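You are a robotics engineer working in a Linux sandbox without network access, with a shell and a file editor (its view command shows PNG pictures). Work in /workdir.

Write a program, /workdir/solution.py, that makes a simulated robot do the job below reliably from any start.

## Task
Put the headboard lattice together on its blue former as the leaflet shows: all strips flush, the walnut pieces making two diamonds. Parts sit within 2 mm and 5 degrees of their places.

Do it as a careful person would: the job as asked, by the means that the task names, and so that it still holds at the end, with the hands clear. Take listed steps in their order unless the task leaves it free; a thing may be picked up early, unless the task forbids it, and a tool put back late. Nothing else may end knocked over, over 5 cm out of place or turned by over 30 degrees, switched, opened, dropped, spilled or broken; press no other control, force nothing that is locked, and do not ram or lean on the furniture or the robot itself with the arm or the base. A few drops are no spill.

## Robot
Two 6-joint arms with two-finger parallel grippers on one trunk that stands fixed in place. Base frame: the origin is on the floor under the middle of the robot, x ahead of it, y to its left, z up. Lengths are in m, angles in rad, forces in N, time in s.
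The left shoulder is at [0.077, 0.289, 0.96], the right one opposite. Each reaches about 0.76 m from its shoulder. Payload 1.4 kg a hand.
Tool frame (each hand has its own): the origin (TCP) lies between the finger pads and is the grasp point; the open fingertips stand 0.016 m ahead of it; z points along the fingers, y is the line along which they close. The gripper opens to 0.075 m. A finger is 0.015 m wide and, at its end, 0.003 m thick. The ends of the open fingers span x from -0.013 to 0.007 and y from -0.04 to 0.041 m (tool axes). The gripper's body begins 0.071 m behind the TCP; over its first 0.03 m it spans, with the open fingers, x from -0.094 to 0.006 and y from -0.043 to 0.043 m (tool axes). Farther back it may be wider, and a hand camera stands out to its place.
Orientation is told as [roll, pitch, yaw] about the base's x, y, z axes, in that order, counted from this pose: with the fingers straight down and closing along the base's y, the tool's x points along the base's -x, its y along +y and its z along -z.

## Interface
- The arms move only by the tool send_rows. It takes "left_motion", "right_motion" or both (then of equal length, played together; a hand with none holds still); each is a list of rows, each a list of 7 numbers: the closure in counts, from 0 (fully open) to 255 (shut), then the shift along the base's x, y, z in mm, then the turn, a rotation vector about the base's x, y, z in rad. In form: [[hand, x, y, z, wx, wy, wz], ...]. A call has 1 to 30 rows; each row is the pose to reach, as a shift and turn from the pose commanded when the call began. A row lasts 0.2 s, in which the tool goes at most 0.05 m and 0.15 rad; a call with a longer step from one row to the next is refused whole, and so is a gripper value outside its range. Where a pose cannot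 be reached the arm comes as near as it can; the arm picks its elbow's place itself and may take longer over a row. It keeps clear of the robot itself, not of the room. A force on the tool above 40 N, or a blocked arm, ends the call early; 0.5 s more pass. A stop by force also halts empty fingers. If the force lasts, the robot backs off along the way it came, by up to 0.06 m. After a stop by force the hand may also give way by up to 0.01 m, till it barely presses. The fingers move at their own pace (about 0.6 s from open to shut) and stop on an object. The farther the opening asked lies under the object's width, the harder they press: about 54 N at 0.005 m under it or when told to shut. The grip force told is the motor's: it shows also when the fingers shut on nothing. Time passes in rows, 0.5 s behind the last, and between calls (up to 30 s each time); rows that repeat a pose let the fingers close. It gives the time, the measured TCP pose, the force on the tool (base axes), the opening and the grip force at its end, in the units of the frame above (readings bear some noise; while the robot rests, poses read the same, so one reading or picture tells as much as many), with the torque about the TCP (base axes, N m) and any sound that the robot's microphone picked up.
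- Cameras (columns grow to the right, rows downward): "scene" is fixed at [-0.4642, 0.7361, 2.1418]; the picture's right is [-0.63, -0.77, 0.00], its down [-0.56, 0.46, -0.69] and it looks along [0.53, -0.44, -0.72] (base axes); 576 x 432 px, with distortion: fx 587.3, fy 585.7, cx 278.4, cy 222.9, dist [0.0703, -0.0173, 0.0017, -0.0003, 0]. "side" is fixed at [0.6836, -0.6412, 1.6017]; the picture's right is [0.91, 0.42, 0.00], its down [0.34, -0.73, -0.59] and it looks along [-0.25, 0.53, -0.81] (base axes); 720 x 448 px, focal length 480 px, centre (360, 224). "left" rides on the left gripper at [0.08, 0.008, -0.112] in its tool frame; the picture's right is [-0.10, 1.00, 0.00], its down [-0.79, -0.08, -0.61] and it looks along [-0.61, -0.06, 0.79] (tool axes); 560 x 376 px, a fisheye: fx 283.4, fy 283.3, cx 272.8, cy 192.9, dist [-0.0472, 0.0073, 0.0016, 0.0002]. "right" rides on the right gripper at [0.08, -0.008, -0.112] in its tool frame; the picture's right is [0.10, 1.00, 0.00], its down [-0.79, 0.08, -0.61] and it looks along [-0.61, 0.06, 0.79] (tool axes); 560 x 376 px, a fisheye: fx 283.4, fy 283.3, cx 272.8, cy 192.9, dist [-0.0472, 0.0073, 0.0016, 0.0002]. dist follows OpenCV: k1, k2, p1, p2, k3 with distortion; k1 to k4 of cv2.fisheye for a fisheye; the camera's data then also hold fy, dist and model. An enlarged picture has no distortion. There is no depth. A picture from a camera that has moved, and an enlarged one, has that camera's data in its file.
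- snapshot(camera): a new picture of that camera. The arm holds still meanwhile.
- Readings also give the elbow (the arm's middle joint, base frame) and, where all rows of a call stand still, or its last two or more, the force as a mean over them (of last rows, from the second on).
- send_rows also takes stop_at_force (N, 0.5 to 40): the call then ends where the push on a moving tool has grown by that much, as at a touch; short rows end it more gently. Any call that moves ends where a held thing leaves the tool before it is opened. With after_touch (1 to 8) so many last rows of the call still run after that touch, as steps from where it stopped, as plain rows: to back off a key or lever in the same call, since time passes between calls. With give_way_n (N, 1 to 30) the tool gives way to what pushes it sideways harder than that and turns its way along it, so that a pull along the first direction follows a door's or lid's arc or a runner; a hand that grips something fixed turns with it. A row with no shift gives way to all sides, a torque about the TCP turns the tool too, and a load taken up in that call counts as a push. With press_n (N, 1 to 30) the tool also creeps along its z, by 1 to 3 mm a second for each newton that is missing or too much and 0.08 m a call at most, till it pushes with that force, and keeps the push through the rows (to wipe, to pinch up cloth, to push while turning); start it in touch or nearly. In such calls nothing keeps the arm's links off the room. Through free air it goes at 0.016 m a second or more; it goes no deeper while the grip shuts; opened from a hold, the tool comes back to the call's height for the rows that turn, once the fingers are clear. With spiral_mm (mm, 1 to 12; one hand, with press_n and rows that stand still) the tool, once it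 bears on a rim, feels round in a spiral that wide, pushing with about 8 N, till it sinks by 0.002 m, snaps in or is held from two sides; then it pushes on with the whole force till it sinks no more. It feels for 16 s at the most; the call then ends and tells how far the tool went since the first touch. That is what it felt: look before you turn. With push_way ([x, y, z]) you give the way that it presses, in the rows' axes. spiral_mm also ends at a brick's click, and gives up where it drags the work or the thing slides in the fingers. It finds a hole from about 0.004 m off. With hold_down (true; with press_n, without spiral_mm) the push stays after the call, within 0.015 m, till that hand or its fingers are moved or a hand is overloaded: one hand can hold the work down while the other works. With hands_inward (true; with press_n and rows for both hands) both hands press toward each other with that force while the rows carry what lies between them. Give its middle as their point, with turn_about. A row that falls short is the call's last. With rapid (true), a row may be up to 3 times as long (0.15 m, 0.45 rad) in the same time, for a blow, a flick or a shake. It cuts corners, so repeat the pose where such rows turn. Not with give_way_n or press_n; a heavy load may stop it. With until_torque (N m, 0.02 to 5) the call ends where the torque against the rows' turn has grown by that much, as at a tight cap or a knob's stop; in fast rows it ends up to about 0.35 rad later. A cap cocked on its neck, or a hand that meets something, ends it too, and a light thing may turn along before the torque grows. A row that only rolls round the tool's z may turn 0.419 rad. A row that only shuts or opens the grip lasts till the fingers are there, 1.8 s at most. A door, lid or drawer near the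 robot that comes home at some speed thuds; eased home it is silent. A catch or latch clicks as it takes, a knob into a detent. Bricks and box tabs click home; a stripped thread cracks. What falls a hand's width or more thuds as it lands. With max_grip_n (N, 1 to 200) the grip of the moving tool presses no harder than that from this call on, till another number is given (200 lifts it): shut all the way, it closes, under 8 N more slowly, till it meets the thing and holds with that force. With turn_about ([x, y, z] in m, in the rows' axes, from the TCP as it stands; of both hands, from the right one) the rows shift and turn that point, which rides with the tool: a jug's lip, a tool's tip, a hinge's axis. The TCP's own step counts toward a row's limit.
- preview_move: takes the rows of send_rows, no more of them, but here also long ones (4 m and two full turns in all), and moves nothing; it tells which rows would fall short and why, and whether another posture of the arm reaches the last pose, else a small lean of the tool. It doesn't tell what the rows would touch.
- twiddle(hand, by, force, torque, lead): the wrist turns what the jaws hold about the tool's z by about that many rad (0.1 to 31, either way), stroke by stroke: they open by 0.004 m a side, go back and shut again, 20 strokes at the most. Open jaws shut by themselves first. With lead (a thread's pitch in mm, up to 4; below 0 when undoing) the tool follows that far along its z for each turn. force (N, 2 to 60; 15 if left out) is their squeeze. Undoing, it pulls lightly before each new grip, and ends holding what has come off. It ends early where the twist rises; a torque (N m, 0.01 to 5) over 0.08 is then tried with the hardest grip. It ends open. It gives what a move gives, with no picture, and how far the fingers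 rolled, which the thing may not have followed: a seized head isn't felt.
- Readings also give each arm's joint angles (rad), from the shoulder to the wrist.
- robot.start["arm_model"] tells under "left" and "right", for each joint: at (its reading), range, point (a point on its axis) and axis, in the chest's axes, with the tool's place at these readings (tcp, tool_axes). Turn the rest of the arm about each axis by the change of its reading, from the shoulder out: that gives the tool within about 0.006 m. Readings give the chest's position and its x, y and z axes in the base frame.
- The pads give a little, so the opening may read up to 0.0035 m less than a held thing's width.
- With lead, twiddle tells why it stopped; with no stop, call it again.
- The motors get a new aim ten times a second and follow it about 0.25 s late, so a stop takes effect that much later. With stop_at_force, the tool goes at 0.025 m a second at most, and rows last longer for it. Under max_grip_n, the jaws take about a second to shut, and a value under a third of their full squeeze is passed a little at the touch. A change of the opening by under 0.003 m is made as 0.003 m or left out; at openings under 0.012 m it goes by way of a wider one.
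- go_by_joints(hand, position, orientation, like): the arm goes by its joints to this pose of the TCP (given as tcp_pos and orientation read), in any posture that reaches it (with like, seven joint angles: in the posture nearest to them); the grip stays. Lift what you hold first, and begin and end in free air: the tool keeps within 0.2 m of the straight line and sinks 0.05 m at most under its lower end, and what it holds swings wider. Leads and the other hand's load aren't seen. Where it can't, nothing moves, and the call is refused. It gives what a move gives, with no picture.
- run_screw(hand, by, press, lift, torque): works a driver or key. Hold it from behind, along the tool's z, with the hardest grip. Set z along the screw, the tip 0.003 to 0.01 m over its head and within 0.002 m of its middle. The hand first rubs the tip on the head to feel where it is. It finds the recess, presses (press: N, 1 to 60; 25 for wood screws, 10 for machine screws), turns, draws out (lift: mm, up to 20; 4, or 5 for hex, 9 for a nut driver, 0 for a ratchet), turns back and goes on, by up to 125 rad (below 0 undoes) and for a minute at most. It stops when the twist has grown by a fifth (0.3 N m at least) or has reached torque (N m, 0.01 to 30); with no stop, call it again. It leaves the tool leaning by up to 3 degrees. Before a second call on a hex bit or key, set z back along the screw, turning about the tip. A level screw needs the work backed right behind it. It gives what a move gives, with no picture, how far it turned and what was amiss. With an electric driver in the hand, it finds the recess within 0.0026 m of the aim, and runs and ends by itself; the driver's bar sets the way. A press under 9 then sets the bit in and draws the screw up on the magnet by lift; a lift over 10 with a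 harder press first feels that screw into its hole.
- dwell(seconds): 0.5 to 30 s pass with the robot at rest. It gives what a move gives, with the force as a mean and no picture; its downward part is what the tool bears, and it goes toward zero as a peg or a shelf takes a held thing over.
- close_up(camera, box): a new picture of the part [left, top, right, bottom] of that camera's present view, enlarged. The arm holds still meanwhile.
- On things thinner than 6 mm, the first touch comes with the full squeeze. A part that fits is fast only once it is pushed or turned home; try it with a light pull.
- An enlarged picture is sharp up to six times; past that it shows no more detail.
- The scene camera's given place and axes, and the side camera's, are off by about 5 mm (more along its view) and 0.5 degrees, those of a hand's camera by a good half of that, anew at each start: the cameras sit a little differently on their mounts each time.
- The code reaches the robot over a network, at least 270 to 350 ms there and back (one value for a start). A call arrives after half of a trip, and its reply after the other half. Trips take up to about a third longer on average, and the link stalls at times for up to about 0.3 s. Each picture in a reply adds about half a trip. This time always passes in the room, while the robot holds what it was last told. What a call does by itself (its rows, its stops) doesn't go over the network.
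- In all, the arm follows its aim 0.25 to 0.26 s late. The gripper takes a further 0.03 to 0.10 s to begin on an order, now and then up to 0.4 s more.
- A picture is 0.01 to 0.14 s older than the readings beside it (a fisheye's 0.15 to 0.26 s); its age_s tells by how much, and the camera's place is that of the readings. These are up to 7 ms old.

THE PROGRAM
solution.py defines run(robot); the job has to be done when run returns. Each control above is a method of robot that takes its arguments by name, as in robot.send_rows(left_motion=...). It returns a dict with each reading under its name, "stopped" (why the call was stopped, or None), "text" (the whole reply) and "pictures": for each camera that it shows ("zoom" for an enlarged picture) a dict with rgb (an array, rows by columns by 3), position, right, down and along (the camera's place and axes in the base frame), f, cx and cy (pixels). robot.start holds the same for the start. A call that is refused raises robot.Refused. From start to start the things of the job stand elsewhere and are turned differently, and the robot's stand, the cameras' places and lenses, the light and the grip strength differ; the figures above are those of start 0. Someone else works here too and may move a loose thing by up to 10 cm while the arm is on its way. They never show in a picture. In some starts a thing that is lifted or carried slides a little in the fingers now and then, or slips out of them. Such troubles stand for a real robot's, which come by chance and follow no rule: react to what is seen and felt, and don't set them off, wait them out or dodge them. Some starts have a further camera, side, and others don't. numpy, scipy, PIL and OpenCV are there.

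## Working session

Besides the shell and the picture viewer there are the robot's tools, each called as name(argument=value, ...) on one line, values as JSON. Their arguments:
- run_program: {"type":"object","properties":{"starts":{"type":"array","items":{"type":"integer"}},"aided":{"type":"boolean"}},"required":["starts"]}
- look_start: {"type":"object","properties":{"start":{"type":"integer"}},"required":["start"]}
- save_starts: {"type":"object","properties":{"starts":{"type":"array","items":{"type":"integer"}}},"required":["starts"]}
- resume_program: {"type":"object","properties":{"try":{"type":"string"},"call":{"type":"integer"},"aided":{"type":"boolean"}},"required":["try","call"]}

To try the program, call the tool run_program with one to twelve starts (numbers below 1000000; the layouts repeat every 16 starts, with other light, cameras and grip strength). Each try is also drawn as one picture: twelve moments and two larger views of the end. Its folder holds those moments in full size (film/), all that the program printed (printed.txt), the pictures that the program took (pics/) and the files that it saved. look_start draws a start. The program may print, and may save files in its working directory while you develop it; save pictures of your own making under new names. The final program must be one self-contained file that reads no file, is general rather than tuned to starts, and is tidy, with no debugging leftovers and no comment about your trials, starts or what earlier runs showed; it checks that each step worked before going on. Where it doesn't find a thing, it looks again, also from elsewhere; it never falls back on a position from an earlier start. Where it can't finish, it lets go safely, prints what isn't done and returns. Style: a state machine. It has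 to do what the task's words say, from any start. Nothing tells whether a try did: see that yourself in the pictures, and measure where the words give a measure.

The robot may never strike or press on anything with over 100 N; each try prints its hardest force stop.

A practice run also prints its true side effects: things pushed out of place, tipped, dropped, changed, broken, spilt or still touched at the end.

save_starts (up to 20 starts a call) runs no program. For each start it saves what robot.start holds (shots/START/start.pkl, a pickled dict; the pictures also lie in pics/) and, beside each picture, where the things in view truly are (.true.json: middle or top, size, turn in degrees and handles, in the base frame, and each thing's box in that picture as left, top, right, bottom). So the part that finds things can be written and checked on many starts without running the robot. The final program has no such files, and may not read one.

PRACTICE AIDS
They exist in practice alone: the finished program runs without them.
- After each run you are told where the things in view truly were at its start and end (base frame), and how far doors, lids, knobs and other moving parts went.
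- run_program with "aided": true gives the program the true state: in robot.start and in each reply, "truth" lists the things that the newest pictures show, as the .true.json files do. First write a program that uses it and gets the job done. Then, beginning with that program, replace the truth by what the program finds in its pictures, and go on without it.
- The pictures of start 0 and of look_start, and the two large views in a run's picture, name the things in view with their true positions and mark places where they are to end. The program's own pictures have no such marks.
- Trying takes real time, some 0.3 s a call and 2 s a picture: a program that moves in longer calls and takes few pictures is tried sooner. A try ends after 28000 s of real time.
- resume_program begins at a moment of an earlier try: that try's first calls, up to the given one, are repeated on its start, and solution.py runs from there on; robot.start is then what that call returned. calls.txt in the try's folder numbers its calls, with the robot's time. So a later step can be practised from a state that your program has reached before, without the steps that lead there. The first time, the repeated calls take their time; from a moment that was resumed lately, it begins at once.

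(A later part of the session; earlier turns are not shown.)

```bash
cd /workdir && cat src/f_scene.py src/h_plan.py
```

```text
# ---------------------------------------------------------------- what is where

class Place:
    """Where a part belongs, in the former's frame, and the leaflet's step that puts it there."""

    def __init__(self, step, kind, x, y, yaw):
        self.step, self.kind = step, kind
        self.pose = level(np.array((x, y, HEIGHT / 2)) * MM, yaw * DEG)
        self.name = f"the {kind.name} at x {x}, y {y} mm of the former"


PLACES = ([Place(2, LONG, x, 0, 90) for x in (70, 0, -70)]
          + [Place(3, SHORT, 0, y, 0) for y in (0, 70, -70, 140, -140)]
          + [Place(step, DIAGONAL, 35 * row, y, 45 * row * slant) for step, row in ((4, -1), (5, 1))
             for y, slant in ((-105, 1), (-35, -1), (35, 1), (105, -1))])
PLATE = 25 * MM                           # from the board up to the former's plate
RIM = 3 * MM                              # of bare wood round the board's green


class Part:
    """A loose part, and how well it was seen."""

    gauged = False                        # whether its distance from the board's edge has been seen from close by

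    def __init__(self, kind, pose, quality=1.0):
        self.kind, self.pose, self.quality = kind, pose, quality
        self.credit = quality + 0.15 * (kind is LONG)

    @property
    def body(self):
        return self.kind.shape, self.pose

    @property
    def lying(self):
        return face_toward(self.pose[2]) % 2 == 1

    @property
    def corners(self):
        return apply(self.pose, self.kind.shape.corners)

    def covers(self, other):
        inside = np.abs(apply(inv(self.pose), other.pose[:3, 3])) < (self.kind.length / 3, 0.014, 0.02)
        return inside.all() and self.kind.stuff == other.kind.stuff


class Load:
    """A part in an arm's fingers; hold is the hand's pose in the part's frame."""

    def __init__(self, arm, kind, hold, width):
        self.arm, self.kind, self.hold, self.width = arm, kind, hold, width
        if kind is DIAGONAL and self.face == 2:
            self.hold = turn_about(X * np.pi) @ hold

    @property
    def face(self):
        """The side that is turned to the hand."""
        return face_toward(-self.hold[:, 2])

    @property
    def pose(self):
        return self.arm.pose @ inv(self.hold)

    @property
    def body(self):
        return self.kind.shape, self.pose

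    @property
    def held(self):
        return -4.5 * MM < self.arm.reading("gripper_width") - self.width < 2 * MM

    def check(self):
        if not self.held:
            raise Trouble(f"the {self.kind.name} is not in the fingers")


class Board:
    """The rectangle of the green board, as far as it has been seen."""

    def __init__(self, former):
        self.pose, self.half = shift(-Z * PLATE) @ former, np.array([0.095, 0.18])
        self.outline = apply(former, FORMER.corners)[:, :2].astype(np.float32)

    def see(self, picture, point):
        self.outline = cv2.convexHull(np.vstack([self.outline, spot_board(picture, point)], dtype=np.float32))[:, 0]
        middle, size, yaw = cv2.minAreaRect(self.outline)
        self.pose, self.half = level((*middle, self.pose[2, 3]), yaw * DEG), np.array(size) / 2 + RIM

    def align(self, picture, point):
        """Sets the nearest edge to where a close picture shows it, beside a point at the board's height."""
        outward, offsets = self.outward(point), point[:2] - spot_board(picture, point)
        distances = offsets[np.linalg.norm(offsets, axis=1) < 0.04] @ outward[:2]
        if len(distances):
            self.pose = shift(outward * (self.beyond(point) - distances.min() + RIM)) @ self.pose

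    def beyond(self, points):
        """How far points lie outside of the edge."""
        return (np.abs(apply(inv(self.pose), points)[..., :2]) - self.half).max(-1)

    def outward(self, point):
        """The direction out over the edge nearest to a point."""
        local = apply(inv(self.pose), point)[:2]
        axis = (np.abs(local) - self.half).argmax()
        return self.pose[:3, axis] * np.sign(local[axis])


class Scene:
    """The former, the places that are filled on it, and the loose parts that have been seen."""

    def __init__(self, former):
        self.former = self.home = former
        self.board = Board(former)
        self.filled, self.loose = [], []

    def empty(self):
        return [place for place in PLACES if place not in self.filled]

    def assembly(self, without=None):
        """The former and what is in place on it, in the former's frame."""
        return [(FORMER, np.eye(4))] + [(place.kind.shape, place.pose) for place in self.filled if place is not without]

    def bodies(self, former=None, without=None):
        former = self.former if former is None else former
        return [(shape, former @ at) for shape, at in self.assembly(without)]

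    def needed(self):
        return collections.Counter(place.kind for place in self.empty())

    def missing(self):
        """The kinds of the parts that are still needed but have not been seen well."""
        return self.needed() - collections.Counter(part.kind for part in self.loose if part.quality > 0.55)

    def supply(self, kind):
        """The best seen loose parts of a kind, no more than are needed."""
        return sorted((part for part in self.loose if part.kind is kind), key=lambda part: -part.quality)[:self.needed()[kind]]

    def fill(self, place):
        self.filled.append(place)
        self.loose = [part for part in self.loose if part.kind in self.needed()]

    def corners(self, place):
        return apply(self.former @ place.pose, place.kind.shape.corners)

    def on_former(self, pose):
        x, y, _ = np.abs(apply(inv(self.former), pose[:3, 3]))
        return x < 0.095 and y < 0.18

    def sunk(self, kind, pose):
        """Whether a part reaches down over the board's edge."""
        corners = apply(pose, kind.shape.corners)
        return bool(corners[:, 2].min() < self.board.pose[2, 3] - 4 * MM or self.board.beyond(pose[:3, 3]) > 0)

    def slid(self, way):
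        for part in self.loose:
            part.pose = shift(way * self.on_former(part.pose)) @ part.pose
        self.former = shift(way) @ self.former

    def free(self, kind, pose):
        """Whether there is room for a loose part at a pose, beside the former and what is in place."""
        axis = apply(inv(self.former) @ pose, np.outer(np.linspace(-0.5, 0.5, 31) * kind.length, X))
        taken = (np.abs(axis) < (0.09, 0.175, 1)).all(1) & (axis[:, 2] < 0)
        for place in self.filled:
            taken |= (np.abs(apply(inv(place.pose), axis)) < (place.kind.length / 2, 0.008, 0.009)).all(1)
        return taken.mean() < 0.35

    def note(self, new):
        """Enters a loose part, unless the same wood has been seen better."""
        rivals = [part for part in self.loose if part.covers(new) or new.covers(part)]
        if all(new.credit >= part.credit for part in rivals):
            self.loose = [part for part in self.loose if part not in rivals] + [new]

    def see_former(self, picture, others=()):
        """The former's pose as it shows in a picture."""
        for radius, doubt in ((10, 0.005), (30, 0.02), (45, 0.03)):
            guess = self.former if radius < 45 else spot_former(picture, self.former[2, 3])
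            if guess is not None:
                guess = min((guess @ turn for turn in END_FOR_END), key=lambda pose: apart(pose, self.former))
                fit = Fit(picture, self.assembly(), guess, (doubt, doubt, 0.004, 0.015, 0.015, 4 * doubt), others, radius)
                if fit.quality > 0.5 and fit.count > 60:
                    self.former = level((*fit.pose[:2, 3], self.former[2, 3]), yaw_of(fit.pose))
                    return fit.pose
        raise Trouble("the former is not where it was")

    def see_loose(self, picture, point, kinds):
        """Enters the parts that show around a point of the board, beside the former."""
        self.board.see(picture, point)
        for kind in kinds:
            for fit in find_parts(picture, kind, point, 0.3, self.bodies()):
                if not self.on_former(fit.pose) and self.free(kind, fit.pose):
                    self.note(Part(kind, fit.pose, fit.quality))

    def see_on_top(self, picture, kinds):
        """Enters the loose parts that show on the former, if that itself shows well enough."""
        with contextlib.suppress(Trouble):
            former = self.see_former(picture)
            for kind in kinds:
                for fit in find_parts(picture, kind, former[:3, 3], 0.25, self.bodies(former), (0, HEIGHT * MM)):
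                    pose = self.former @ inv(former) @ fit.pose
                    if self.on_former(pose) and self.free(kind, pose):
                        self.note(Part(kind, pose, fit.quality))

    def see_part(self, arm, kind, pose, others=()):
        """A loose part's pose from a close look, or None."""
        corners = apply(pose, kind.shape.corners)
        picture, known = arm.look(corners), [*self.bodies(), *others]
        fit = fit_loose(picture, kind, pose, known)
        if fit.quality < 0.8:
            guesses = [shift(rot(Z * yaw_of(pose)) @ (x, y, 0) * MM) @ pose for x in (-10, 0, 10) for y in (-9, 0, 9)]
            if self.on_former(pose) and not others:
                guesses += [pose @ turn_about(Y * rise * MM / end, X * end)
                            for rise in (10, 20) for end in (kind.length / 2, -kind.length / 2)]
            fit = max((fit_loose(picture, kind, guess, known) for guess in guesses), key=lambda fit: fit.quality)
        if fit.quality < 0.7 and not others:
            foot = np.r_[fit.pose[:2, 3], corners[:, 2].min()]
            guesses = [level(foot + Z * height / 2, yaw_of(fit.pose)) @ roll for height, roll in kind.attitudes]
            other = likeliest([fit_loose(picture, kind, guess, known) for guess in guesses])
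            fit = other if other.quality > fit.quality + 0.12 else fit
        marks = end_marks(picture, kind, fit.pose, known)
        sure = fit.quality > 0.6 if np.isnan(marks).all() else fit.quality > 0.4 and (marks > 0.9 - fit.quality).any()
        return fit.pose if sure and self.free(kind, fit.pose) else None

    def see_hold(self, picture, load, former=None):
        """Finds out how a part sits in the fingers now."""
        group, hand, known = [(load.kind.shape, inv(load.hold))], load.arm.pose, self.bodies(former)
        fit = Fit(picture, group, hand, (2 * MM, 1 * MM, 2 * MM, 0.02, 0.02, 0.02), known, 6)
        for slips in (itertools.product((-4, 0, 4), (-3, 3), (0,)), itertools.product((-8, 0, 8), (0,), (-20, -8, 0, 8, 20))):
            if fit.quality < 0.75:
                guesses = [hand @ shift((x * MM, 0, z * MM)) @ turn_about(Y * turn * DEG) for x, z, turn in slips]
                slipped = max((Fit(picture, group, guess, (4 * MM, 1 * MM, 3 * MM, 0.02, 0.04, 0.02), known, 10)
                               for guess in guesses), key=lambda other: other.quality - 10 * apart(other.pose, hand))
                fit = slipped if slipped.quality - 10 * apart(slipped.pose, hand) > fit.quality + 0.06 else fit
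        if fit.quality > 0.4:
            load.hold = load.hold @ inv(fit.pose) @ hand

    def see_place(self, picture, former, place, within):
        """How high (mm) the two ends of a part stand over its place, or None if that does not show to within so much."""
        doubt = (0.5 * MM, 0.5 * MM, 8 * MM, 0.02, 8 * MM / place.kind.length, 0.5 * MM / place.kind.length)
        at, others = former @ place.pose, self.bodies(former, place)
        fits = [Fit(picture, [(place.kind.shape, np.eye(4))], at, doubt, others, radius) for radius in (4, 14)]
        fit = fits[int(fits[1].quality > fits[0].quality + 0.1)]
        if fit.quality < 0.5:
            return None
        ends = np.outer((1, -1), X * place.kind.length / 2)
        offsets = (apply(inv(at) @ fit.pose, ends) - ends) / MM
        levers = np.c_[[Z, Z], np.cross(ends, Z)]
        unsure = np.sqrt(np.diag(levers @ fit.spread @ levers.T)) / MM
        return offsets[:, 2] if np.abs(offsets[:, :2]).max() < 2 and unsure.max() < within else None

    def occupied(self, picture, former, place):
        """Whether a part's wood shows at its place, where the plate would show without it."""
        points = np.outer(np.linspace(-0.4, 0.4, 40) * place.kind.length, X) + Z * HEIGHT / 2 * MM
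        tone, stuff = picture.plan_view(apply(former @ place.pose, points)[None], self.bodies(former, place))
        chance = materials(tone[stuff == BLUE])
        return chance[:, BLUE].sum() <= 0.5 * len(chance)


# ---------------------------------------------------------------- planning

# Where a part can rest on the work so far, to be taken anew or by the other hand (in the former's frame).
RESTS = {LONG: [level(np.array((x, 0, 19)) * MM, np.pi / 2) for x in (-35, 35)],
         SHORT: [level(np.array((-20, y, 30)) * MM) for y in (-105, -35, 35, 105)],
         DIAGONAL: [level(np.array((x + 20 * sx, y + 20 * sy, 30)) * MM, -sx * sy * 45 * DEG)
                    for x, sx in ((-70, 1), (0, -1)) for y in (-70, 0, 70) for sy in (1, -1)]}
LEANS = np.arange(-20, 41, 5) * DEG
PLATFORM_EDGE = np.array([0.162, 0.858])  # x and z of the front edge of the robot's own platform
BULK = np.array([(-25, 23, -72, 50), (-25, -23, -72, 50), (80, 0, -134, 36)]) * MM     # balls round gripper and camera
RAKE = 70 * MM                            # how far a part is raked
HANDY_X = 0.47                            # where the arms reach all over the former
HOPELESS, DETOUR = np.inf, 2.0            # costs
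# Beside the board the fingertips are to just clear its edge (mm, cost): farther out stand the bench's other things.
EDGE_COSTS = (-12, -1.5, 1.5, 9, 25), (3, 0, 0, 1, 0)


def cheapest(options):
    """The (cost, ...) tuple with the least cost."""
    return min(options, key=lambda option: option[0], default=(HOPELESS, None, None))


class Grasp:
    """The hand's pose in a part's frame, before the fingers shut (approach) and after (hold).

    A skewed hand reaches farther; as its fingers shut, they tip a standing part or swing a lying one into line.
    """

    def __init__(self, kind, face, along, heading, lean, depth, skew=0.0):
        lying, across = face % 2, abs(np.sin(heading)) > 0.5
        top, self.width = (kind.width, HEIGHT * MM) if lying else (HEIGHT * MM, (PITCH - NOTCH) * MM if across else kind.width)
        self.opening = opening_for(self.width)
        if lying:
            self.opening = (self.opening - 3 * MM) / np.cos(skew) + 20 * MM * abs(np.tan(skew))
        elif not across:
            self.opening += 6 * MM + 8 * MM * abs(skew)
        point = np.array([along, 0, top / 2 - depth + 5.5 * MM * abs(np.sin(lean))])
        roll, turn = turn_about(X * face * np.pi / 2), turn_about((Z if lying else X) * skew, point)
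        self.hold, self.approach = roll @ hand_pose(point, heading, lean), roll @ turn @ hand_pose(point, heading, lean)
        self.back = (roll @ turn)[:3, 2]
< truncated lines 298-314 >
...-9, 9, -26, 26) if kind is DIAGONAL else (-35, 35)) for heading in (0, np.pi)]


def edge_points(bodies):
    return np.vstack([np.zeros((0, 3))] + [apply(pose, shape.points[::2]) for shape, pose in bodies])


def clearance(arm, pose, opening, points):
    """How near the hand and its camera come to any of some points."""
    local = apply(inv(pose), points[np.linalg.norm(points - pose[:3, 3], axis=1) < 0.2])
    faces = np.array(hand_shape(round(opening, 3)).faces)
    hand = (np.tensordot(local, faces[..., :3], (1, 2)) + faces[..., 3]).max(2)
    camera = np.linalg.norm(local - arm.told_mount[:3, 3], axis=1) - 25 * MM
    return min(hand.min(initial=1), camera.min(initial=1))


def posture_cost(arm, pose):
    """The strain of a posture; it is hopeless where the hand would meet the robot's platform or its own upper arm."""
    cost = arm.strain(pose)
    joints = arm.solve(pose) if cost < 2 else None
    if joints is None or joints[2] - joints[3] > 2.35:
        return HOPELESS
    balls = apply(inv(arm.correction(joints, arm.errors)) @ pose, BULK[:, :3])
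    if (np.linalg.norm(np.maximum(balls[:, ::2] - PLATFORM_EDGE, 0), axis=1) < BULK[:, 3]).any():
        return HOPELESS
    return cost + 1.5 * (joints[2] > 2.45 and -arm.sign * joints[5] > 1.7)


def pose_cost(arm, pose, opening, points):
    """How awkward it is for an arm to come down to a pose among obstacles."""
    cost = posture_cost(arm, pose) + arm.strain(shift(Z * 0.03) @ pose)
    if cost > 2 or (pose[:3, :3] @ arm.told_mount[:3, 3])[2] < 0.04:
        return HOPELESS
    room = clearance(arm, pose, opening, points)
    return cost + 2 * max(0, 1 - room / (6 * MM)) ** 2 if room > -1 * MM else HOPELESS


class Planner:
    """Weighs the ways in which the arms can bring a part to a place."""

    def __init__(self, arms, scene, shunned):
        self.arms, self.scene, self.shunned = arms, scene, shunned
        self.lattice, self.assembly = edge_points(scene.bodies()[1:]), edge_points(scene.bodies())
        self.takings, self.rests, self.meetings, self.onwards = {}, {}, {}, {}

    def setting(self, load, at):
        """The cost of setting a held part down at a pose on the former, and that pose turned to suit the hand."""
        return cheapest((2 * pose_cost(load.arm, self.scene.former @ at @ turn @ load.hold, opening_for(load.width),
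                                       self.lattice), at @ turn) for turn in END_FOR_END)

    def taking(self, kind, pose, skewed=False):
        """The (cost, arm, grasp) of each way to take the part that lies at a pose, the best first."""
        key = pose.tobytes(), skewed
        if key not in self.takings:
            others = [part.body for part in self.scene.loose if part.pose is not pose]
            points = np.vstack([self.assembly, edge_points(others)])
            sunk, ways = self.scene.sunk(kind, pose), []
            for arm, grasp in itertools.product(self.arms, grasps(kind, face_toward(pose[2]), sunk, skewed)):
                hand = pose @ grasp.approach
                cost = grasp.cost + pose_cost(arm, hand, grasp.opening, points)
                if cost < HOPELESS:
                    cost += sum(max(0, 1 - apart(hand, other) / 0.08) for other in self.shunned)
                    cost += np.interp(self.edge_room(kind, pose, grasp) / MM, *EDGE_COSTS)
                    ways.append((cost, arm, grasp))
            self.takings[key] = sorted(ways, key=lambda way: way[0])
        return self.takings[key]

    def edge_room(self, kind, pose, grasp):
        """How far the fingertips stay from the board's edge, where they go down beside it for a lying part."""
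        if face_toward(pose[2]) % 2 == 0 or not self.scene.sunk(kind, pose):
            return np.inf
        tips = apply(pose @ grasp.approach, np.outer((1, -1), Y * (grasp.opening / 2 + 4 * MM)))
        return self.scene.board.beyond(tips).min()

    def fetching(self, kind, pose, onward, skewed=False, bound=HOPELESS):
        """The best (cost, arm, grasp) for taking a part, if onward(load, bound) tells the cost of going on."""
        best = HOPELESS, None, None
        for cost, arm, grasp in self.taking(kind, pose, skewed):
            limit = min(best[0] - 0.1, bound) - cost
            if limit > 0:
                best = cheapest([best, (cost + onward(Load(arm, kind, grasp.hold, grasp.width), limit), arm, grasp)])
        return best

    def resting(self, load, place):
        """The best (cost, pose on the former) for putting a held part down on its way to a place."""
        if place not in self.rests:
            self.rests[place] = [(self.fetching(place.kind, self.scene.former @ at,
                                                lambda again, _: self.setting(again, place.pose)[0])[0], at)
                                 for at in RESTS[place.kind]]
        best = HOPELESS, None
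        for onward, at in sorted(self.rests[place], key=lambda rest: rest[0]):
            if onward < best[0] - 0.1:
                cost, at = self.setting(load, at)
                best = cheapest([best, (onward + cost / 2, at)])
        return best

    def setting_aside(self, load):
        """A pose in the former's frame, on it or on a free part of the board, at which a held part can be laid down."""
        scene, kind, board = self.scene, load.kind, self.scene.board
        height, roll = kind.attitudes[load.face % len(kind.attitudes)][0], turn_about(-X * load.face * np.pi / 2)
        taken, spots = edge_points([(FORMER, scene.former)] + [part.body for part in scene.loose]), []
        for x, y, yaw in itertools.product(*(np.arange(-half, half, 0.03) for half in board.half), range(0, 180, 45)):
            pose = board.pose @ level((x, y, height / 2), yaw * DEG)
            room = (np.abs(apply(inv(pose), taken)[:, :2]) - (kind.length / 2, 0)).max(1).min()
            if room > 0.025 and board.beyond(apply(pose, kind.shape.corners)).max() < -0.005 and not scene.on_former(pose):
                spots.append(inv(scene.former) @ pose)
        spots += [shift(Z * (height - HEIGHT * MM) / 2) @ at for at in RESTS[kind]]
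        options = (self.setting(load, spot @ roll) for spot in spots)
        cost, at = cheapest((cost + 3 * abs((scene.former @ at)[1, 3]), at) for cost, at in options)
        if cost == HOPELESS:
            raise Trouble(f"there is nowhere to lay the {kind.name} down")
        return at

    def meeting(self, load, place):
        """The best (cost, part's pose in the air, grasp) for the other hand to take a part a quarter turn round."""
        key = load.arm, load.hold.tobytes(), place
        if key not in self.meetings:
            taker, solids = other_arm(self.arms, load.arm), hand_shape(load.width + 0.012).corners.reshape(-1, 8, 1, 3)
            giver = apply(load.hold, np.linspace(solids, solids.swapaxes(1, 2), 8).reshape(-1, 3))
            faces = (1, 3) if load.face == 2 else (0, 2) if load.kind is DIAGONAL else (0,)
            best = HOPELESS, None, None
            for grasp in sorted((grasp for face in faces for grasp in grasps(load.kind, face)), key=lambda g: g.cost):
                room = clearance(taker, grasp.hold, grasp.opening, giver)
                cost = grasp.cost + max(0, 1 - room / (15 * MM))
                if room > 4 * MM and cost < best[0] - 0.2:
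                    cost += self.onward(taker, grasp, place) / 3
                    trysts = self.trysts(load, taker, grasp) if cost < best[0] - 0.2 else ()
                    best = cheapest([best, *((cost + strain, pose, grasp) for strain, pose in trysts)])
            self.meetings[key] = best
        return self.meetings[key]

    def onward(self, arm, grasp, place):
        """The cost of going on with a part that has been handed over."""
        if (arm, grasp, place) not in self.onwards:
            load = Load(arm, place.kind, grasp.hold, grasp.width)
            self.onwards[arm, grasp, place] = min(self.routing(load, place)[0], 3 * DETOUR) if load.face == 0 else 0
        return self.onwards[arm, grasp, place]

    def trysts(self, load, taker, grasp):
        """The (strain, part's pose) for places in the air where both hands come from above."""
        up = unit(-load.hold[:3, 2] - grasp.hold[:3, 2])
        side = unit(np.cross(up, X))
        tilt = frame(np.array([np.cross(side, up), side, up]))
        height = self.scene.former[2, 3] + 0.08 + load.kind.length / 3
        for x, y, yaw in itertools.product((0.33, 0.4), (-0.06, 0, 0.06), range(0, 360, 20)):
            pose = level((x, y, height), yaw * DEG) @ tilt
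            if load.arm.sign * (pose @ load.hold)[1, 2] < -0.2:
                strain = posture_cost(load.arm, pose @ load.hold)
                if strain < 1:
                    yield strain + sum(posture_cost(taker, grasp.before(pose, back)) for back in (0, 0.04)), pose

    def routing(self, load, place, bound=HOPELESS):
        """The best (cost, state, where) for a held part's next step toward a place."""
        if load.face != 0:
            cost, *where = self.meeting(load, place) if bound > 2.5 * DETOUR else (HOPELESS,)
            return 2 * DETOUR + cost, State.HAND_OVER, where
        cost, at = self.setting(load, place.pose)
        if min(cost, bound) <= DETOUR:
            return cost, State.SEAT, at
        detour, rest = self.resting(load, place)
        return cheapest([(cost, State.SEAT, at), (DETOUR + detour, State.LAY_DOWN, rest)])

    def choice(self, parts, places):
        """The best (cost, part, place, arm, grasp); the easy ways are tried before the others."""
        best, farthest = (HOPELESS, None, None, None, None), max(part.pose[0, 3] for part in parts)
        for bound, skewed in ((1, False), (2 * DETOUR, False), (2 * DETOUR, True), (HOPELESS, False), (HOPELESS, True)):
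            for (rank, place), part in itertools.product(enumerate(places), parts):
                handicap = 0.2 * rank + 20 * (farthest - part.pose[0, 3]) * (part.kind is LONG)
                limit = min(bound, best[0] - 0.1) - handicap
                if limit > 0:
                    cost, *way = self.fetching(part.kind, part.pose, lambda load, rest: self.routing(load, place, rest)[0],
                                               skewed, limit)
                    best = cheapest([best, (cost + handicap, part, place, *way)])
            if best[0] < bound:
                break
        return best

    def nudging(self, part, strokes):
        """The best (cost, arm, hand's pose in the part's levelled frame, way) among strokes of the shut fingers."""
        others = [other for other in self.scene.loose if other is not part]
        points, options = edge_points(self.scene.bodies() + [part.body] + [other.body for other in others]), []
        for arm in self.arms:
            for cost, hand, way in strokes(part, arm):
                hand = shift(part.pose[:3, 3] + Z * 7 * MM * abs(hand[2, 0])) @ hand
                cost += pose_cost(arm, hand, 0, points) + posture_cost(arm, shift(way) @ hand)
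                cost += sum(np.linalg.norm(gap(shift(way * share) @ part.pose, other.pose)[:3]) < part.kind.length * 0.75
                            for share in (0.4, 0.8) for other in others)
                options.append((cost, arm, inv(levelled(part.pose)) @ hand, way))
        best = cheapest(options)
        return best if best[0] < HOPELESS else None

    def slides(self, part, _):
        """A part that lies close beside the board's edge is slid away from it under the fingertips."""
        way = self.scene.board.outward(part.pose[:3, 3]) * 0.01
        for back, lean in itertools.product((0, np.pi), LEANS):
            yield abs(lean), hand_pose(Z * part.kind.width / 2, yaw_of(part.pose) + back, lean), way

    def rakes(self, part, arm):
        """A far part is raked toward the arm by one end, so that it also turns to suit."""
        middle, bearing = part.pose[:3, 3], arm.bearing(part.pose[:3, 3])
        outward, foot = rot(Z * bearing) @ X, -Z * part.kind.attitudes[part.lying][0] / 2
        for end, beyond, twist, lean in itertools.product((1, -1), (25, 35), (0, 90, -90), range(10, 55, 5)):
            point = foot + end * levelled(part.pose)[:3, 0] * part.kind.length * 0.3 + outward * beyond * MM
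            hand = hand_pose(point, bearing, lean * DEG) @ turn_about(Z * twist * DEG)
            yield lean / 60 - beyond / 50 + 10 * self.scene.board.beyond(middle + point), hand, -outward * (RAKE + beyond * MM)

    def backing(self, distance):
        """The best (cost, arm, pose) for the open fingers to stand before the former's near side, and push it back."""
        points, former = edge_points(self.scene.bodies() + [part.body for part in self.scene.loose]), self.scene.former
        poses = [hand_pose((-0.118, 0, -12 * MM), heading, lean * DEG)
                 for heading, leans in ((0, range(20, 45, 5)), (np.pi, range(-20, 5, 5))) for lean in leans]
        return cheapest((pose_cost(arm, former @ pose, WIDE, points) + posture_cost(arm, former @ shift(X * distance) @ pose), arm, pose)
                        for arm in self.arms for pose in poses)

    def room_for(self, goal, margin):
        """Whether the former can be slid straight to a pose without pushing a loose part or crowding it."""
        for part in self.scene.loose:
            points = edge_points([part.body])
            gaps = [np.max(np.abs(apply(inv(pose), points)[:, :2]) - (0.095, 0.18), 1).min()
                    for pose in [self.scene.former, *line(self.scene.former, goal, 0.01)]]
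            needed = margin + 10 * MM * (part.kind is LONG)
            if gaps[0] > -5 * MM and (min(gaps) < min(gaps[0] - MM, 5 * MM) or gaps[-1] < min(gaps[0] - MM, needed)):
                return False
        return True

    def nearer(self, margin):
        """A pose of the former that is well nearer to the robot and free, or None."""
        former = self.scene.former
        goals = (shift((-x, y * MM, 0)) @ former for x in np.arange(former[0, 3] - HANDY_X, 0.047, -0.01)
                 for y in sorted(range(-36, 37, 4), key=abs))
        return next((goal for goal in goals if self.room_for(goal, margin)), None)

    def handle(self, goal):
        """The best (cost, place, arm, grasp) for holding a part that is in place while the former slides."""
        options = []
        for place in self.scene.filled:
            if place.kind is not DIAGONAL:
                points = edge_points(self.scene.bodies(without=place)[1:] + [part.body for part in self.scene.loose])
                for arm, grasp in itertools.product(self.arms, grasps(place.kind, 0)):
                    hand = place.pose @ grasp.hold
                    cost = grasp.cost + 10 * abs(hand[1, 3]) + posture_cost(arm, goal @ hand)
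                    if cost < 2:
                        cost += pose_cost(arm, self.scene.former @ hand, opening_for(grasp.width), points)
                        options.append((cost, place, arm, grasp))
        return cheapest(options)
```

```bash
cd /workdir && cat src/c_vision.py; cat t47.py; cat dev/off.py
```

```text
# ---------------------------------------------------------------- vision

# log(red / green) and log(blue / green) of each material
CHROMA = {BLUE: (-0.27, 0.22), COMB: (0.21, -0.21), PALE: (0.02, -0.115),
          WALNUT: (0.22, -0.15), GREEN: (-0.17, -0.05), HAND: (-0.02, 0.02)}
SHEEN = np.array([-0.13, 0.17])            # how far the walnut's chroma can fade where it is dark
BOARD_BRIGHTNESS = 4.85                   # log(green) to which the exposure is evened out
FISHEYE_FOCAL = 283


class Lens:
    """A hand camera's fisheye, or the plain lens of an enlarged picture."""

    def __init__(self, data):
        self.fisheye = data.get("model") == "fisheye"
        self.focal = np.array([data["f"], data.get("fy", data["f"])])
        self.centre = np.array([data["cx"], data["cy"]]) - 0.5 * self.fisheye
        self.series = np.r_[data["dist"][3::-1], 1] if self.fisheye else None

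    def project(self, points):
        if not self.fisheye:
            return points[..., :2] / np.maximum(points[..., 2:], 1e-6) * self.focal + self.centre
        radius = np.hypot(points[..., 0], points[..., 1]) + 1e-12
        angle = np.arctan2(radius, points[..., 2])
        bent = angle * np.polyval(self.series, angle ** 2)
        return points[..., :2] * (bent / radius)[..., None] * self.focal + self.centre


class Picture:
    """A hand camera's picture, with the camera's pose and what the gripper hides."""

    def __init__(self, rgb, lens, pose, hand, cast_of_light):
        self.rgb, self.lens, self.pose, self.hand = rgb, lens, pose, hand
        self.colour = cv2.GaussianBlur(rgb.astype(np.float32), (0, 0), 0.7)
        red, green, blue = np.moveaxis(np.log(self.colour + 8), 2, 0)
        tone = np.dstack([red - green - cast_of_light[0], blue - green - cast_of_light[1], green])
        glare = np.clip((self.colour[..., :2].min(2, keepdims=True) - 230) / 15, 0, 1)
        tone[..., :2] += glare * (CHROMA[PALE] - tone[..., :2])
        board = tone[np.abs(tone[..., :2] - CHROMA[GREEN]).max(2) < 0.07, 2]
        if len(board) > 0.03 * green.size:
            tone[..., 2] -= np.clip(np.percentile(board, 75) - BOARD_BRIGHTNESS, -0.3, 0.5)
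        self.tone = tone.astype(np.float32)
        lit = cv2.blur(self.colour.max(2), (3, 3)) > 3
        self.lit = cv2.erode(lit.astype(np.uint8), np.ones((7, 7)), borderValue=0)

    def local(self, bodies):
        """Bodies in the camera's frame."""
        return [(shape, inv(self.pose) @ pose) for shape, pose in bodies]

    @staticmethod
    def read(image, pixels):
        flat = pixels.reshape(-1, pixels.shape[-2], 2).astype(np.float32)
        values = cv2.remap(image, flat, None, cv2.INTER_LINEAR, borderMode=cv2.BORDER_REPLICATE)
        return values.reshape(pixels.shape[:-1] + image.shape[2:])

    def in_view(self, points):
        return (points[..., 2] > 0.02) & (self.read(self.lit, self.lens.project(points)) > 0)

    def plan_view(self, points, known=()):
        """The tones at a grid of points, and what the gripper and known bodies show there."""
        points = apply(inv(self.pose), points)
        stuff = cast(self.local([self.hand, *known]), unit(points.reshape(-1, 3)))[1].reshape(points.shape[:-1])
        return self.read(self.tone, self.lens.project(points)), np.where(self.in_view(points), stuff, HAND)


def materials(tone):
    """The chance of each material for pixels of these tones."""
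    chroma, score = tone[..., :2], np.full(tone.shape[:-1] + (7,), -4.5, np.float32)
    faded = np.clip((chroma - CHROMA[WALNUT]) @ SHEEN / (SHEEN @ SHEEN), 0, np.clip((4.7 - tone[..., 2]) / 0.8, 0, 1))
    for stuff, centre in {**CHROMA, WALNUT: CHROMA[WALNUT] + faded[..., None] * SHEEN}.items():
        score[..., stuff] = -((chroma - centre) ** 2).sum(-1) / (2 * 0.05 ** 2)
    score[..., COMB] -= 6 * np.maximum(4.4 - tone[..., 2], 0)
    score[..., PALE] -= 6 * np.maximum(3.9 - tone[..., 2], 0)
    score[..., WALNUT] -= 8 * np.maximum(tone[..., 2] - 4.6, 0)
    score[..., HAND] -= 10 * np.maximum(tone[..., 2] - 5.3, 0)
    chance = np.exp(score - score.max(-1, keepdims=True))
    return chance / chance.sum(-1, keepdims=True)


class Edges:
    """The points of a model's edges that should show in a picture."""

    def __init__(self, picture, bodies, others, every):
        points = np.vstack([apply(pose, shape.points[::every]) for shape, pose in bodies])
        ways = np.vstack([shape.ways[::every] @ pose[:3, :3].T for shape, pose in bodies])
        keep = picture.in_view(points[None])[0]
        points, ways = points[keep], ways[keep]
        distance = np.linalg.norm(points, axis=1)
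        across = np.cross(unit(points), ways)
        pixel = distance / picture.lens.focal[0]
        aside = unit(across) * pixel[:, None]
        before, after = (cast(bodies + others, unit(points + side * aside)) for side in (-1, 1))
        nearest = np.minimum(before[0], after[0])
        keep = ((nearest > distance - 0.8 * MM - 3 * pixel) & (nearest < distance + 10 * MM)
                & (np.linalg.norm(across, axis=1) > 0.3) & (before[1] != HAND) & (after[1] != HAND)
                & ((before[1] != after[1]) | ((before[2] * after[2]).sum(1) < 0.9)))
        self.points, self.before, self.after = points[keep], before[1][keep], after[1][keep]
        self.brighter = np.round((after[2] - before[2])[keep] @ picture.pose[2, :3])
        self.pixels = picture.lens.project(self.points)
        flow = np.stack([picture.lens.project(self.points + 1e-5 * axis) - self.pixels
                         for axis in np.eye(3)], -1) / 1e-5
        self.along = unit(np.einsum("nij,nj->ni", flow, ways[keep]))
        normal = self.along[:, ::-1] * (-1, 1)
        rate = np.einsum("ni,nij->nj", normal, flow)
        side = np.sign((rate * across[keep]).sum(1))[:, None]
        self.normal, self.rate = normal * side, rate * side

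    def search(self, picture, radius):
        """How far off (px) the picture has each edge, and how sure that is."""
        close = radius < 6
        step = 0.5 if close else 1.0
        band = round(np.clip(radius / 3, 2, 5) / step)
        reach = int(radius / step) + band
        offsets = np.arange(-reach, reach + 1) * step
        lines = self.pixels[:, None] + offsets[:, None] * self.normal[:, None]
        lines = lines + np.multiply.outer((-1.2, 0, 1.2), self.along[:, None])
        chance = materials(picture.read(picture.tone, lines).mean(0))
        chance[..., WALNUT] += chance[..., COMB]
        colour = picture.read(picture.colour, lines).mean(0)
        rows, inner = np.arange(len(colour)), np.arange(band, len(offsets) - band)
        first, second = chance[rows, :, self.before], chance[rows, :, self.after]
        first, second = (np.where(self.before[:, None] == OTHER, 1 - second, first),
                         np.where(self.after[:, None] == OTHER, 1 - first, second))

        def means(values):
            total = np.cumsum(np.pad(values, ((0, 0), (1, 0))), 1) / band
            return total[:, inner] - total[:, inner - band], total[:, inner + band + 1] - total[:, inner + 1]

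        change = -np.subtract(*means(second - first)) / 2
        lighter = -np.subtract(*means(np.log(colour[..., 1] + 8))) * self.brighter[:, None]
        crease = np.minimum(*means(first)) * np.where(self.brighter[:, None], np.clip(lighter / 0.4, 0, 1), 0.3 * close)
        score = np.where((self.before == self.after)[:, None], crease, 0.1 * close + np.clip(change, 0, 1))
        slope = np.linalg.norm(np.gradient(colour, step, axis=1), axis=2)
        peak = (slope[:, inner] >= slope[:, inner - 1]) & (slope[:, inner] > slope[:, inner + 1])
        contrast = np.minimum(slope[:, inner] / (colour[:, inner].mean(2) + 15) / 0.06, 1)
        score = score * contrast * peak * np.exp(-0.5 * (offsets[inner] / radius) ** 2)
        best, score = inner[score.argmax(1)], score.max(1)
        a, b, c = (slope[rows, best + k] for k in (-1, 0, 1))
        found = offsets[best] + step * np.clip((a - c) / (2 * (a - 2 * b + c) - 1e-9), -1, 1)
        return found, np.where(score > 0.06, np.minimum(2 * score, 1), 0)


class Fit:
    """Moves a rigid group of (shape, pose in the group) until its edges lie on the picture's.

    doubt tells how far off the guess may be (shift and turn along the group's own axes),
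    radius how far to search at first, in pixels of the fisheye.
    """

    def __init__(self, picture, group, guess, doubt, others=(), radius=12):
        others = picture.local([picture.hand, *others])
        start = pose = inv(picture.pose) @ guess
        axes = np.kron(np.eye(2), start[:3, :3])
        prior = axes @ np.diag(np.asarray(doubt, float) ** -2) @ axes.T
        self.pose, self.quality, self.count = guess, 0.0, 0
        widest = radius * picture.lens.focal[0] / FISHEYE_FOCAL
        tolerance = 1 if picture.lens.fisheye else np.clip(0.6 * MM * picture.lens.focal[0] / np.linalg.norm(start[:3, 3]), 1.5, 3)
        for radius in np.geomspace(widest, 1 + tolerance, int(np.log(widest) / 0.45) + 1):
            every = 2 if radius > 6 and group[0][0] is not DIAGONAL.shape else 1
            edges = Edges(picture, [(shape, pose @ at) for shape, at in group], others, every)
            if len(edges.points) < 8:
                return
            found, sure = edges.search(picture, radius)
            rates = np.c_[edges.rate, np.cross(edges.points - pose[:3, 3], edges.rate)]
            step = np.zeros(6)
            for scale in np.geomspace(radius, max(0.4, radius / 6), 6):
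                weight = sure / (1 + ((rates @ step - found) / scale) ** 2) ** 2 / (2 * scale) ** 2
                self.information = rates.T @ (rates * weight[:, None])
                step = np.linalg.solve(self.information + prior,
                                       rates.T @ (weight * found) - prior @ gap(start, pose))
            pose = moved(pose, step)
        clear = (edges.before != edges.after) | (edges.brighter != 0)
        self.seen, self.pose = pose, picture.pose @ pose
        self.spread = axes.T @ np.linalg.inv(self.information + prior) @ axes
        good = (sure * (np.abs(rates @ step - found) < tolerance))[clear]
        self.count, self.quality = good.sum(), good.sum() / max(clear.sum(), 8)
        self.pixels, self.good = edges.pixels[clear], good  # DEV


def grid_around(middle, half, cell):
    steps = np.arange(-half, half + cell / 2, cell)
    return np.stack(np.meshgrid(steps, steps, [0.0]), -1)[:, :, 0] + middle


def best_matches(evidence, grid, template, yaws, size, count):
    """The level poses at which template(along, across) agrees best with a plan view."""
    cell = grid[0, 1, 0] - grid[0, 0, 0]
    steps = np.arange(-round(size / cell), round(size / cell) + 1) * cell
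    xs, ys = np.meshgrid(steps, steps)
    best, heading = np.full(evidence.shape, -np.inf, np.float32), np.zeros(evidence.shape)
    for yaw in yaws:
        kernel = template(np.abs(xs * np.cos(yaw) + ys * np.sin(yaw)), np.abs(ys * np.cos(yaw) - xs * np.sin(yaw)))
        score = cv2.filter2D(evidence.astype(np.float32), -1, kernel.astype(np.float32), borderType=cv2.BORDER_CONSTANT)
        heading[score > best] = yaw
        best = np.maximum(best, score)
    matches = []
    for _ in range(count):
        at = np.unravel_index(best.argmax(), best.shape)
        matches.append((float(best[at]), level(grid[at], heading[at])))
        local = np.abs(apply(inv(matches[-1][1]), grid))
        best[(local[..., 0] < 0.7 * size) & (local[..., 1] < 12 * MM)] = -np.inf
    return matches


def spot_former(picture, height):
    """A rough pose of the former, or None; its plate is much bluer than the rest, in whatever light."""
    grid = grid_around(np.array([0.5, 0.0, height]), 0.5, 5 * MM)
    tone, stuff = picture.plan_view(grid)
    blueness, visible = tone[..., 1] - tone[..., 0], stuff != HAND
    blueness -= np.median(blueness[visible & (grid[..., 0] > 0.25)])

    def template(x, y):
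        inside = (x < 0.095) & (y < 0.15)
        return inside / inside.sum()

    evidence = np.clip((blueness - 0.2) / 0.08, -0.5, 1) * visible
    score, pose = best_matches(evidence, grid, template, np.arange(-90, 90, 4) * DEG, 0.18, 1)[0]
    return pose if score > 0.3 else None


def colour_cast(picture, former):
    """How much the plate's colour in a picture differs from the expected one."""
    points = apply(inv(picture.pose) @ former, grid_around(np.zeros(3), 0.08, 0.008))
    tones, colours = (picture.read(image, picture.lens.project(points)) for image in (picture.tone, picture.colour))
    blueness = np.where(picture.in_view(points), tones[..., 1] - tones[..., 0], -1)
    plate = tones[(blueness > np.percentile(blueness, 80) - 0.15) & (colours.max(-1) < 250)]
    return np.median(plate[:, :2], 0) - CHROMA[BLUE] if len(plate) > 30 else np.zeros(2)


def spot_board(picture, point):
    """Points of the green board that show around a point at its height."""
    grid = grid_around(point, 0.24, 2 * MM)
    tone, stuff = picture.plan_view(grid)
    green = ((materials(tone)[..., GREEN] > 0.5) & (stuff != HAND)).astype(np.uint8)
    _, labels, stats, _ = cv2.connectedComponentsWithStats(cv2.morphologyEx(green, cv2.MORPH_OPEN, np.ones((5, 5))))
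    return grid[(labels > 0) & (stats[labels, cv2.CC_STAT_AREA] > 400), :2]


def spot_parts(picture, kind, middle, half, known):
    """Rough poses of bars of this kind's size and colour within a square."""
    grid = grid_around(middle, half, 2.5 * MM)
    tone, stuff = picture.plan_view(grid, known)
    evidence = materials(tone)[..., kind.stuff] * ~np.isin(stuff, (HAND, COMB, kind.stuff))
    if kind.stuff == PALE:
        evidence *= np.clip((tone[..., 2] - 4.7) / 0.3, 0, 1)

    def template(along, across):
        bar = (along < kind.length / 2) & (across < 4 * MM)
        flanks = (along < kind.length / 2) & (across > 15 * MM) & (across < 22 * MM)
        beyond = (along > kind.length / 2 + 8 * MM) & (along < kind.length / 2 + 25 * MM) & (across < 4 * MM)
        return bar / bar.sum() - 0.7 * flanks / flanks.sum() - 0.5 * beyond / beyond.sum()

    yaws = np.arange(-np.pi / 2, np.pi / 2, 8 * MM / kind.length)
    matches = best_matches(evidence, grid, template, yaws, kind.length / 2 + 25 * MM, 12)
    return [pose for score, pose in matches if score > 0.2]


def fit_loose(picture, kind, guess, known):
    """Fits a part that may stand on the board or the bench, or lean from one to the other."""
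    doubt = (0.01, 0.008, 0.008, 0.05, 0.1, 0.1) if kind is DIAGONAL else (0.01, 0.008, 0.008, 0.03, 0.03, 0.05)
    return Fit(picture, [(kind.shape, np.eye(4))], guess, doubt, known)


def likeliest(fits):
    """The best fit; a part is more likely to stand as it was laid out."""
    return max(fits, key=lambda fit: fit.quality + np.interp(fit.pose[2, 2], (-1, 0, 1), (-0.1, 0, 0.05)))


def end_marks(picture, kind, pose, known):
    """For each end of a part, how clearly its wood stops there (about 1), or nan where that is hidden."""
    marks, bodies = [], [*known, (kind.shape, pose)]
    for side in (1, -1):
        points = np.array([[(side * (kind.length / 2 + along * MM), y * MM, z * MM) for y in (-2, 2) for z in (-8, 0, 8)]
                           for along in (-14, -10, -6, 5, 8, 11)])
        tone, stuff = picture.plan_view(apply(pose, points), bodies)
        chance = materials(tone)
        wood = chance[..., kind.stuff] + chance[..., COMB]
        inner, outer = wood[:3][stuff[:3] == kind.stuff], wood[3:][~np.isin(stuff[3:], (HAND, COMB, kind.stuff))]
        marks.append(inner.mean() - outer.mean() if min(len(inner), len(outer)) > 2 else np.nan)
    return np.array(marks)


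def find_parts(picture, kind, middle, half, known, rises=(0.0,)):
    """The fits of the whole parts of a kind, in whatever attitude, that lie around a point or on these levels above it."""
    fits, eye, share = [], picture.pose[:3, 3], 0.5 if kind is DIAGONAL else 1
    for spot in spot_parts(picture, kind, middle + Z * (np.mean(rises) + share * HEIGHT * MM), half, known):
        tries = []
        for rise, (height, roll) in itertools.product(rises, kind.attitudes):
            floor = middle[2] + rise
            place = eye + (spot[:3, 3] - eye) * (floor + share * height - eye[2]) / (spot[2, 3] - eye[2])
            guess = level((*place[:2], floor + height / 2), yaw_of(spot)) @ roll
            tries.append(fit_loose(picture, kind, guess, known))
        best = likeliest(tries)
        fresh = all(np.linalg.norm(gap(fit.pose, best.pose)[:3]) > 0.01 for fit in fits)
        marks = np.nan_to_num(end_marks(picture, kind, best.pose, known), nan=0.3 * (len(rises) > 1))
        if fresh and best.quality > 0.42 and (marks > 0.9 - 0.8 * best.quality).all():
            fits.append(best)
    return fits


def spot_fingertip(picture, near):
    """The pixel of a dark fingertip that points up the picture before the blue plate, or None."""
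    steps = np.arange(-22, 22, 0.25)
    pixels = np.stack(np.meshgrid(steps, steps), -1) + near
    blue = picture.read(picture.colour, pixels)[..., 2]
    dark, light = np.percentile(blue, (2, 60))
    _, labels = cv2.connectedComponents((blue < dark + 0.4 * (light - dark)).astype(np.uint8))
    rows, columns = np.nonzero(labels == np.bincount(labels[-1][labels[-1] > 0], minlength=2)[1:].argmax() + 1)
    if light < 1.8 * dark or len(rows) < 400 or rows.min() < 8:
        return None
    top = rows < rows.min() + 12
    return pixels[rows[top], columns[top]].mean(0) if np.ptp(columns[top]) < 40 else None

import sys; sys.path.insert(0,'dev')
from off import *
from mont import mont
ims=[]
for spec in sys.argv[1:]:
    r,n=spec.rsplit(':',1); R=Run(r); n=int(n)
    job,arm,pic=R.at(n)
    fs=[f for f in stream(R.d+'/fits.pkl') if f['n']==n and f['name']=='diag']; f=max(fs,key=lambda f:f['q'])
    im=pic.rgb[...,::-1].copy(); ch=materials(pic.tone)
    cls=np.dstack([ch[...,GREEN]*0+ch[...,PALE]*255,ch[...,COMB]*255+ch[...,GREEN]*80,ch[...,WALNUT]*255]).astype(np.uint8)
    for uv,g in zip(f['uv'],f['good']): cv2.circle(im,(int(uv[0]),int(uv[1])),2,(0,255,0) if g>.5 else (0,0,255),-1)
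    w=ch[...,WALNUT]>.5; c=ch[...,COMB]>.5
    print(spec,'z %.0f'%(f['pose'][2,3]*1000),'walnut tone',np.percentile(pic.tone[w,2],(5,50,95)).round(2).tolist(),'comb',np.percentile(pic.tone[c,2],(5,50,95)).round(2).tolist() if c.any() else '')
    ims+=[cv2.resize(im,None,fx=.7,fy=.7),cv2.resize(cls,None,fx=.7,fy=.7)]
mont(ims,'/workdir/v/a.png',4,1.0)
"""offline: rebuild job + picture of a call"""
import sys,os,glob,json,pickle; sys.path.insert(0,'/workdir/dev'); os.environ['OMP_NUM_THREADS']='1'
os.makedirs('/tmp/off',exist_ok=True); os.chdir('/tmp/off')
import tap,core,cv2,numpy as np
from core import *
from tap import P3,six
from show import stream,rundir,picfiles
tap.OUT=sys.stdout if os.environ.get('V') else open('/dev/null','w')
class Run:
    def __init__(s,r):
        s.d=rundir(r); s.calls={c[2]['n']:c for c in stream(s.d+'/calls.pkl')}; s.pf=picfiles(s.d)
        s.states=sorted((int(os.path.basename(f).split('_')[0]),os.path.getmtime(f),os.path.basename(f)[:-4].split('_',1)[1]) for f in glob.glob(s.d+'/st/*'))
        s.start=int(s.d.split('start')[-1])
    def state(s,n): return [t for t in s.states if t[0]<n][-1]
    def at(s,n):
        m,_,name=s.state(n); job,_=tap.load(s,os.path.basename(s.d),m,name); tap.N[0]=n
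        for k in range(m+1,n+1):
            if s.calls[k][0]=='send_rows':
                job.left.readings.update(s.calls[k][2]); getattr(job,list(s.calls[k][1])[0][:-7]).take_readings()
        name,kw,r=s.calls[n]; arm=getattr(job,kw['camera']); data=dict(list(r['pictures'].values())[0]); data['rgb']=cv2.imread(s.pf[n])[...,::-1].copy()
        s.snapshot=lambda **k:dict(pictures={kw['camera']:data})
        return job,arm,arm.look()
    def pics(s,state): return [n for n in s.pf if s.state(n)[2]==state]
def truth(st):
    T={}
    for f in glob.glob('/workdir/shots/%d/pics/*.true.json'%(st%16)):
        for t in json.load(open(f))['things']: T[tuple(t['centre'])]=t
    return [(LONG if 'long' in t['name'] else SHORT if 'short' in t['name'] else DIAGONAL,np.array(c),t['yaw']) for c,t in T.items()]
```

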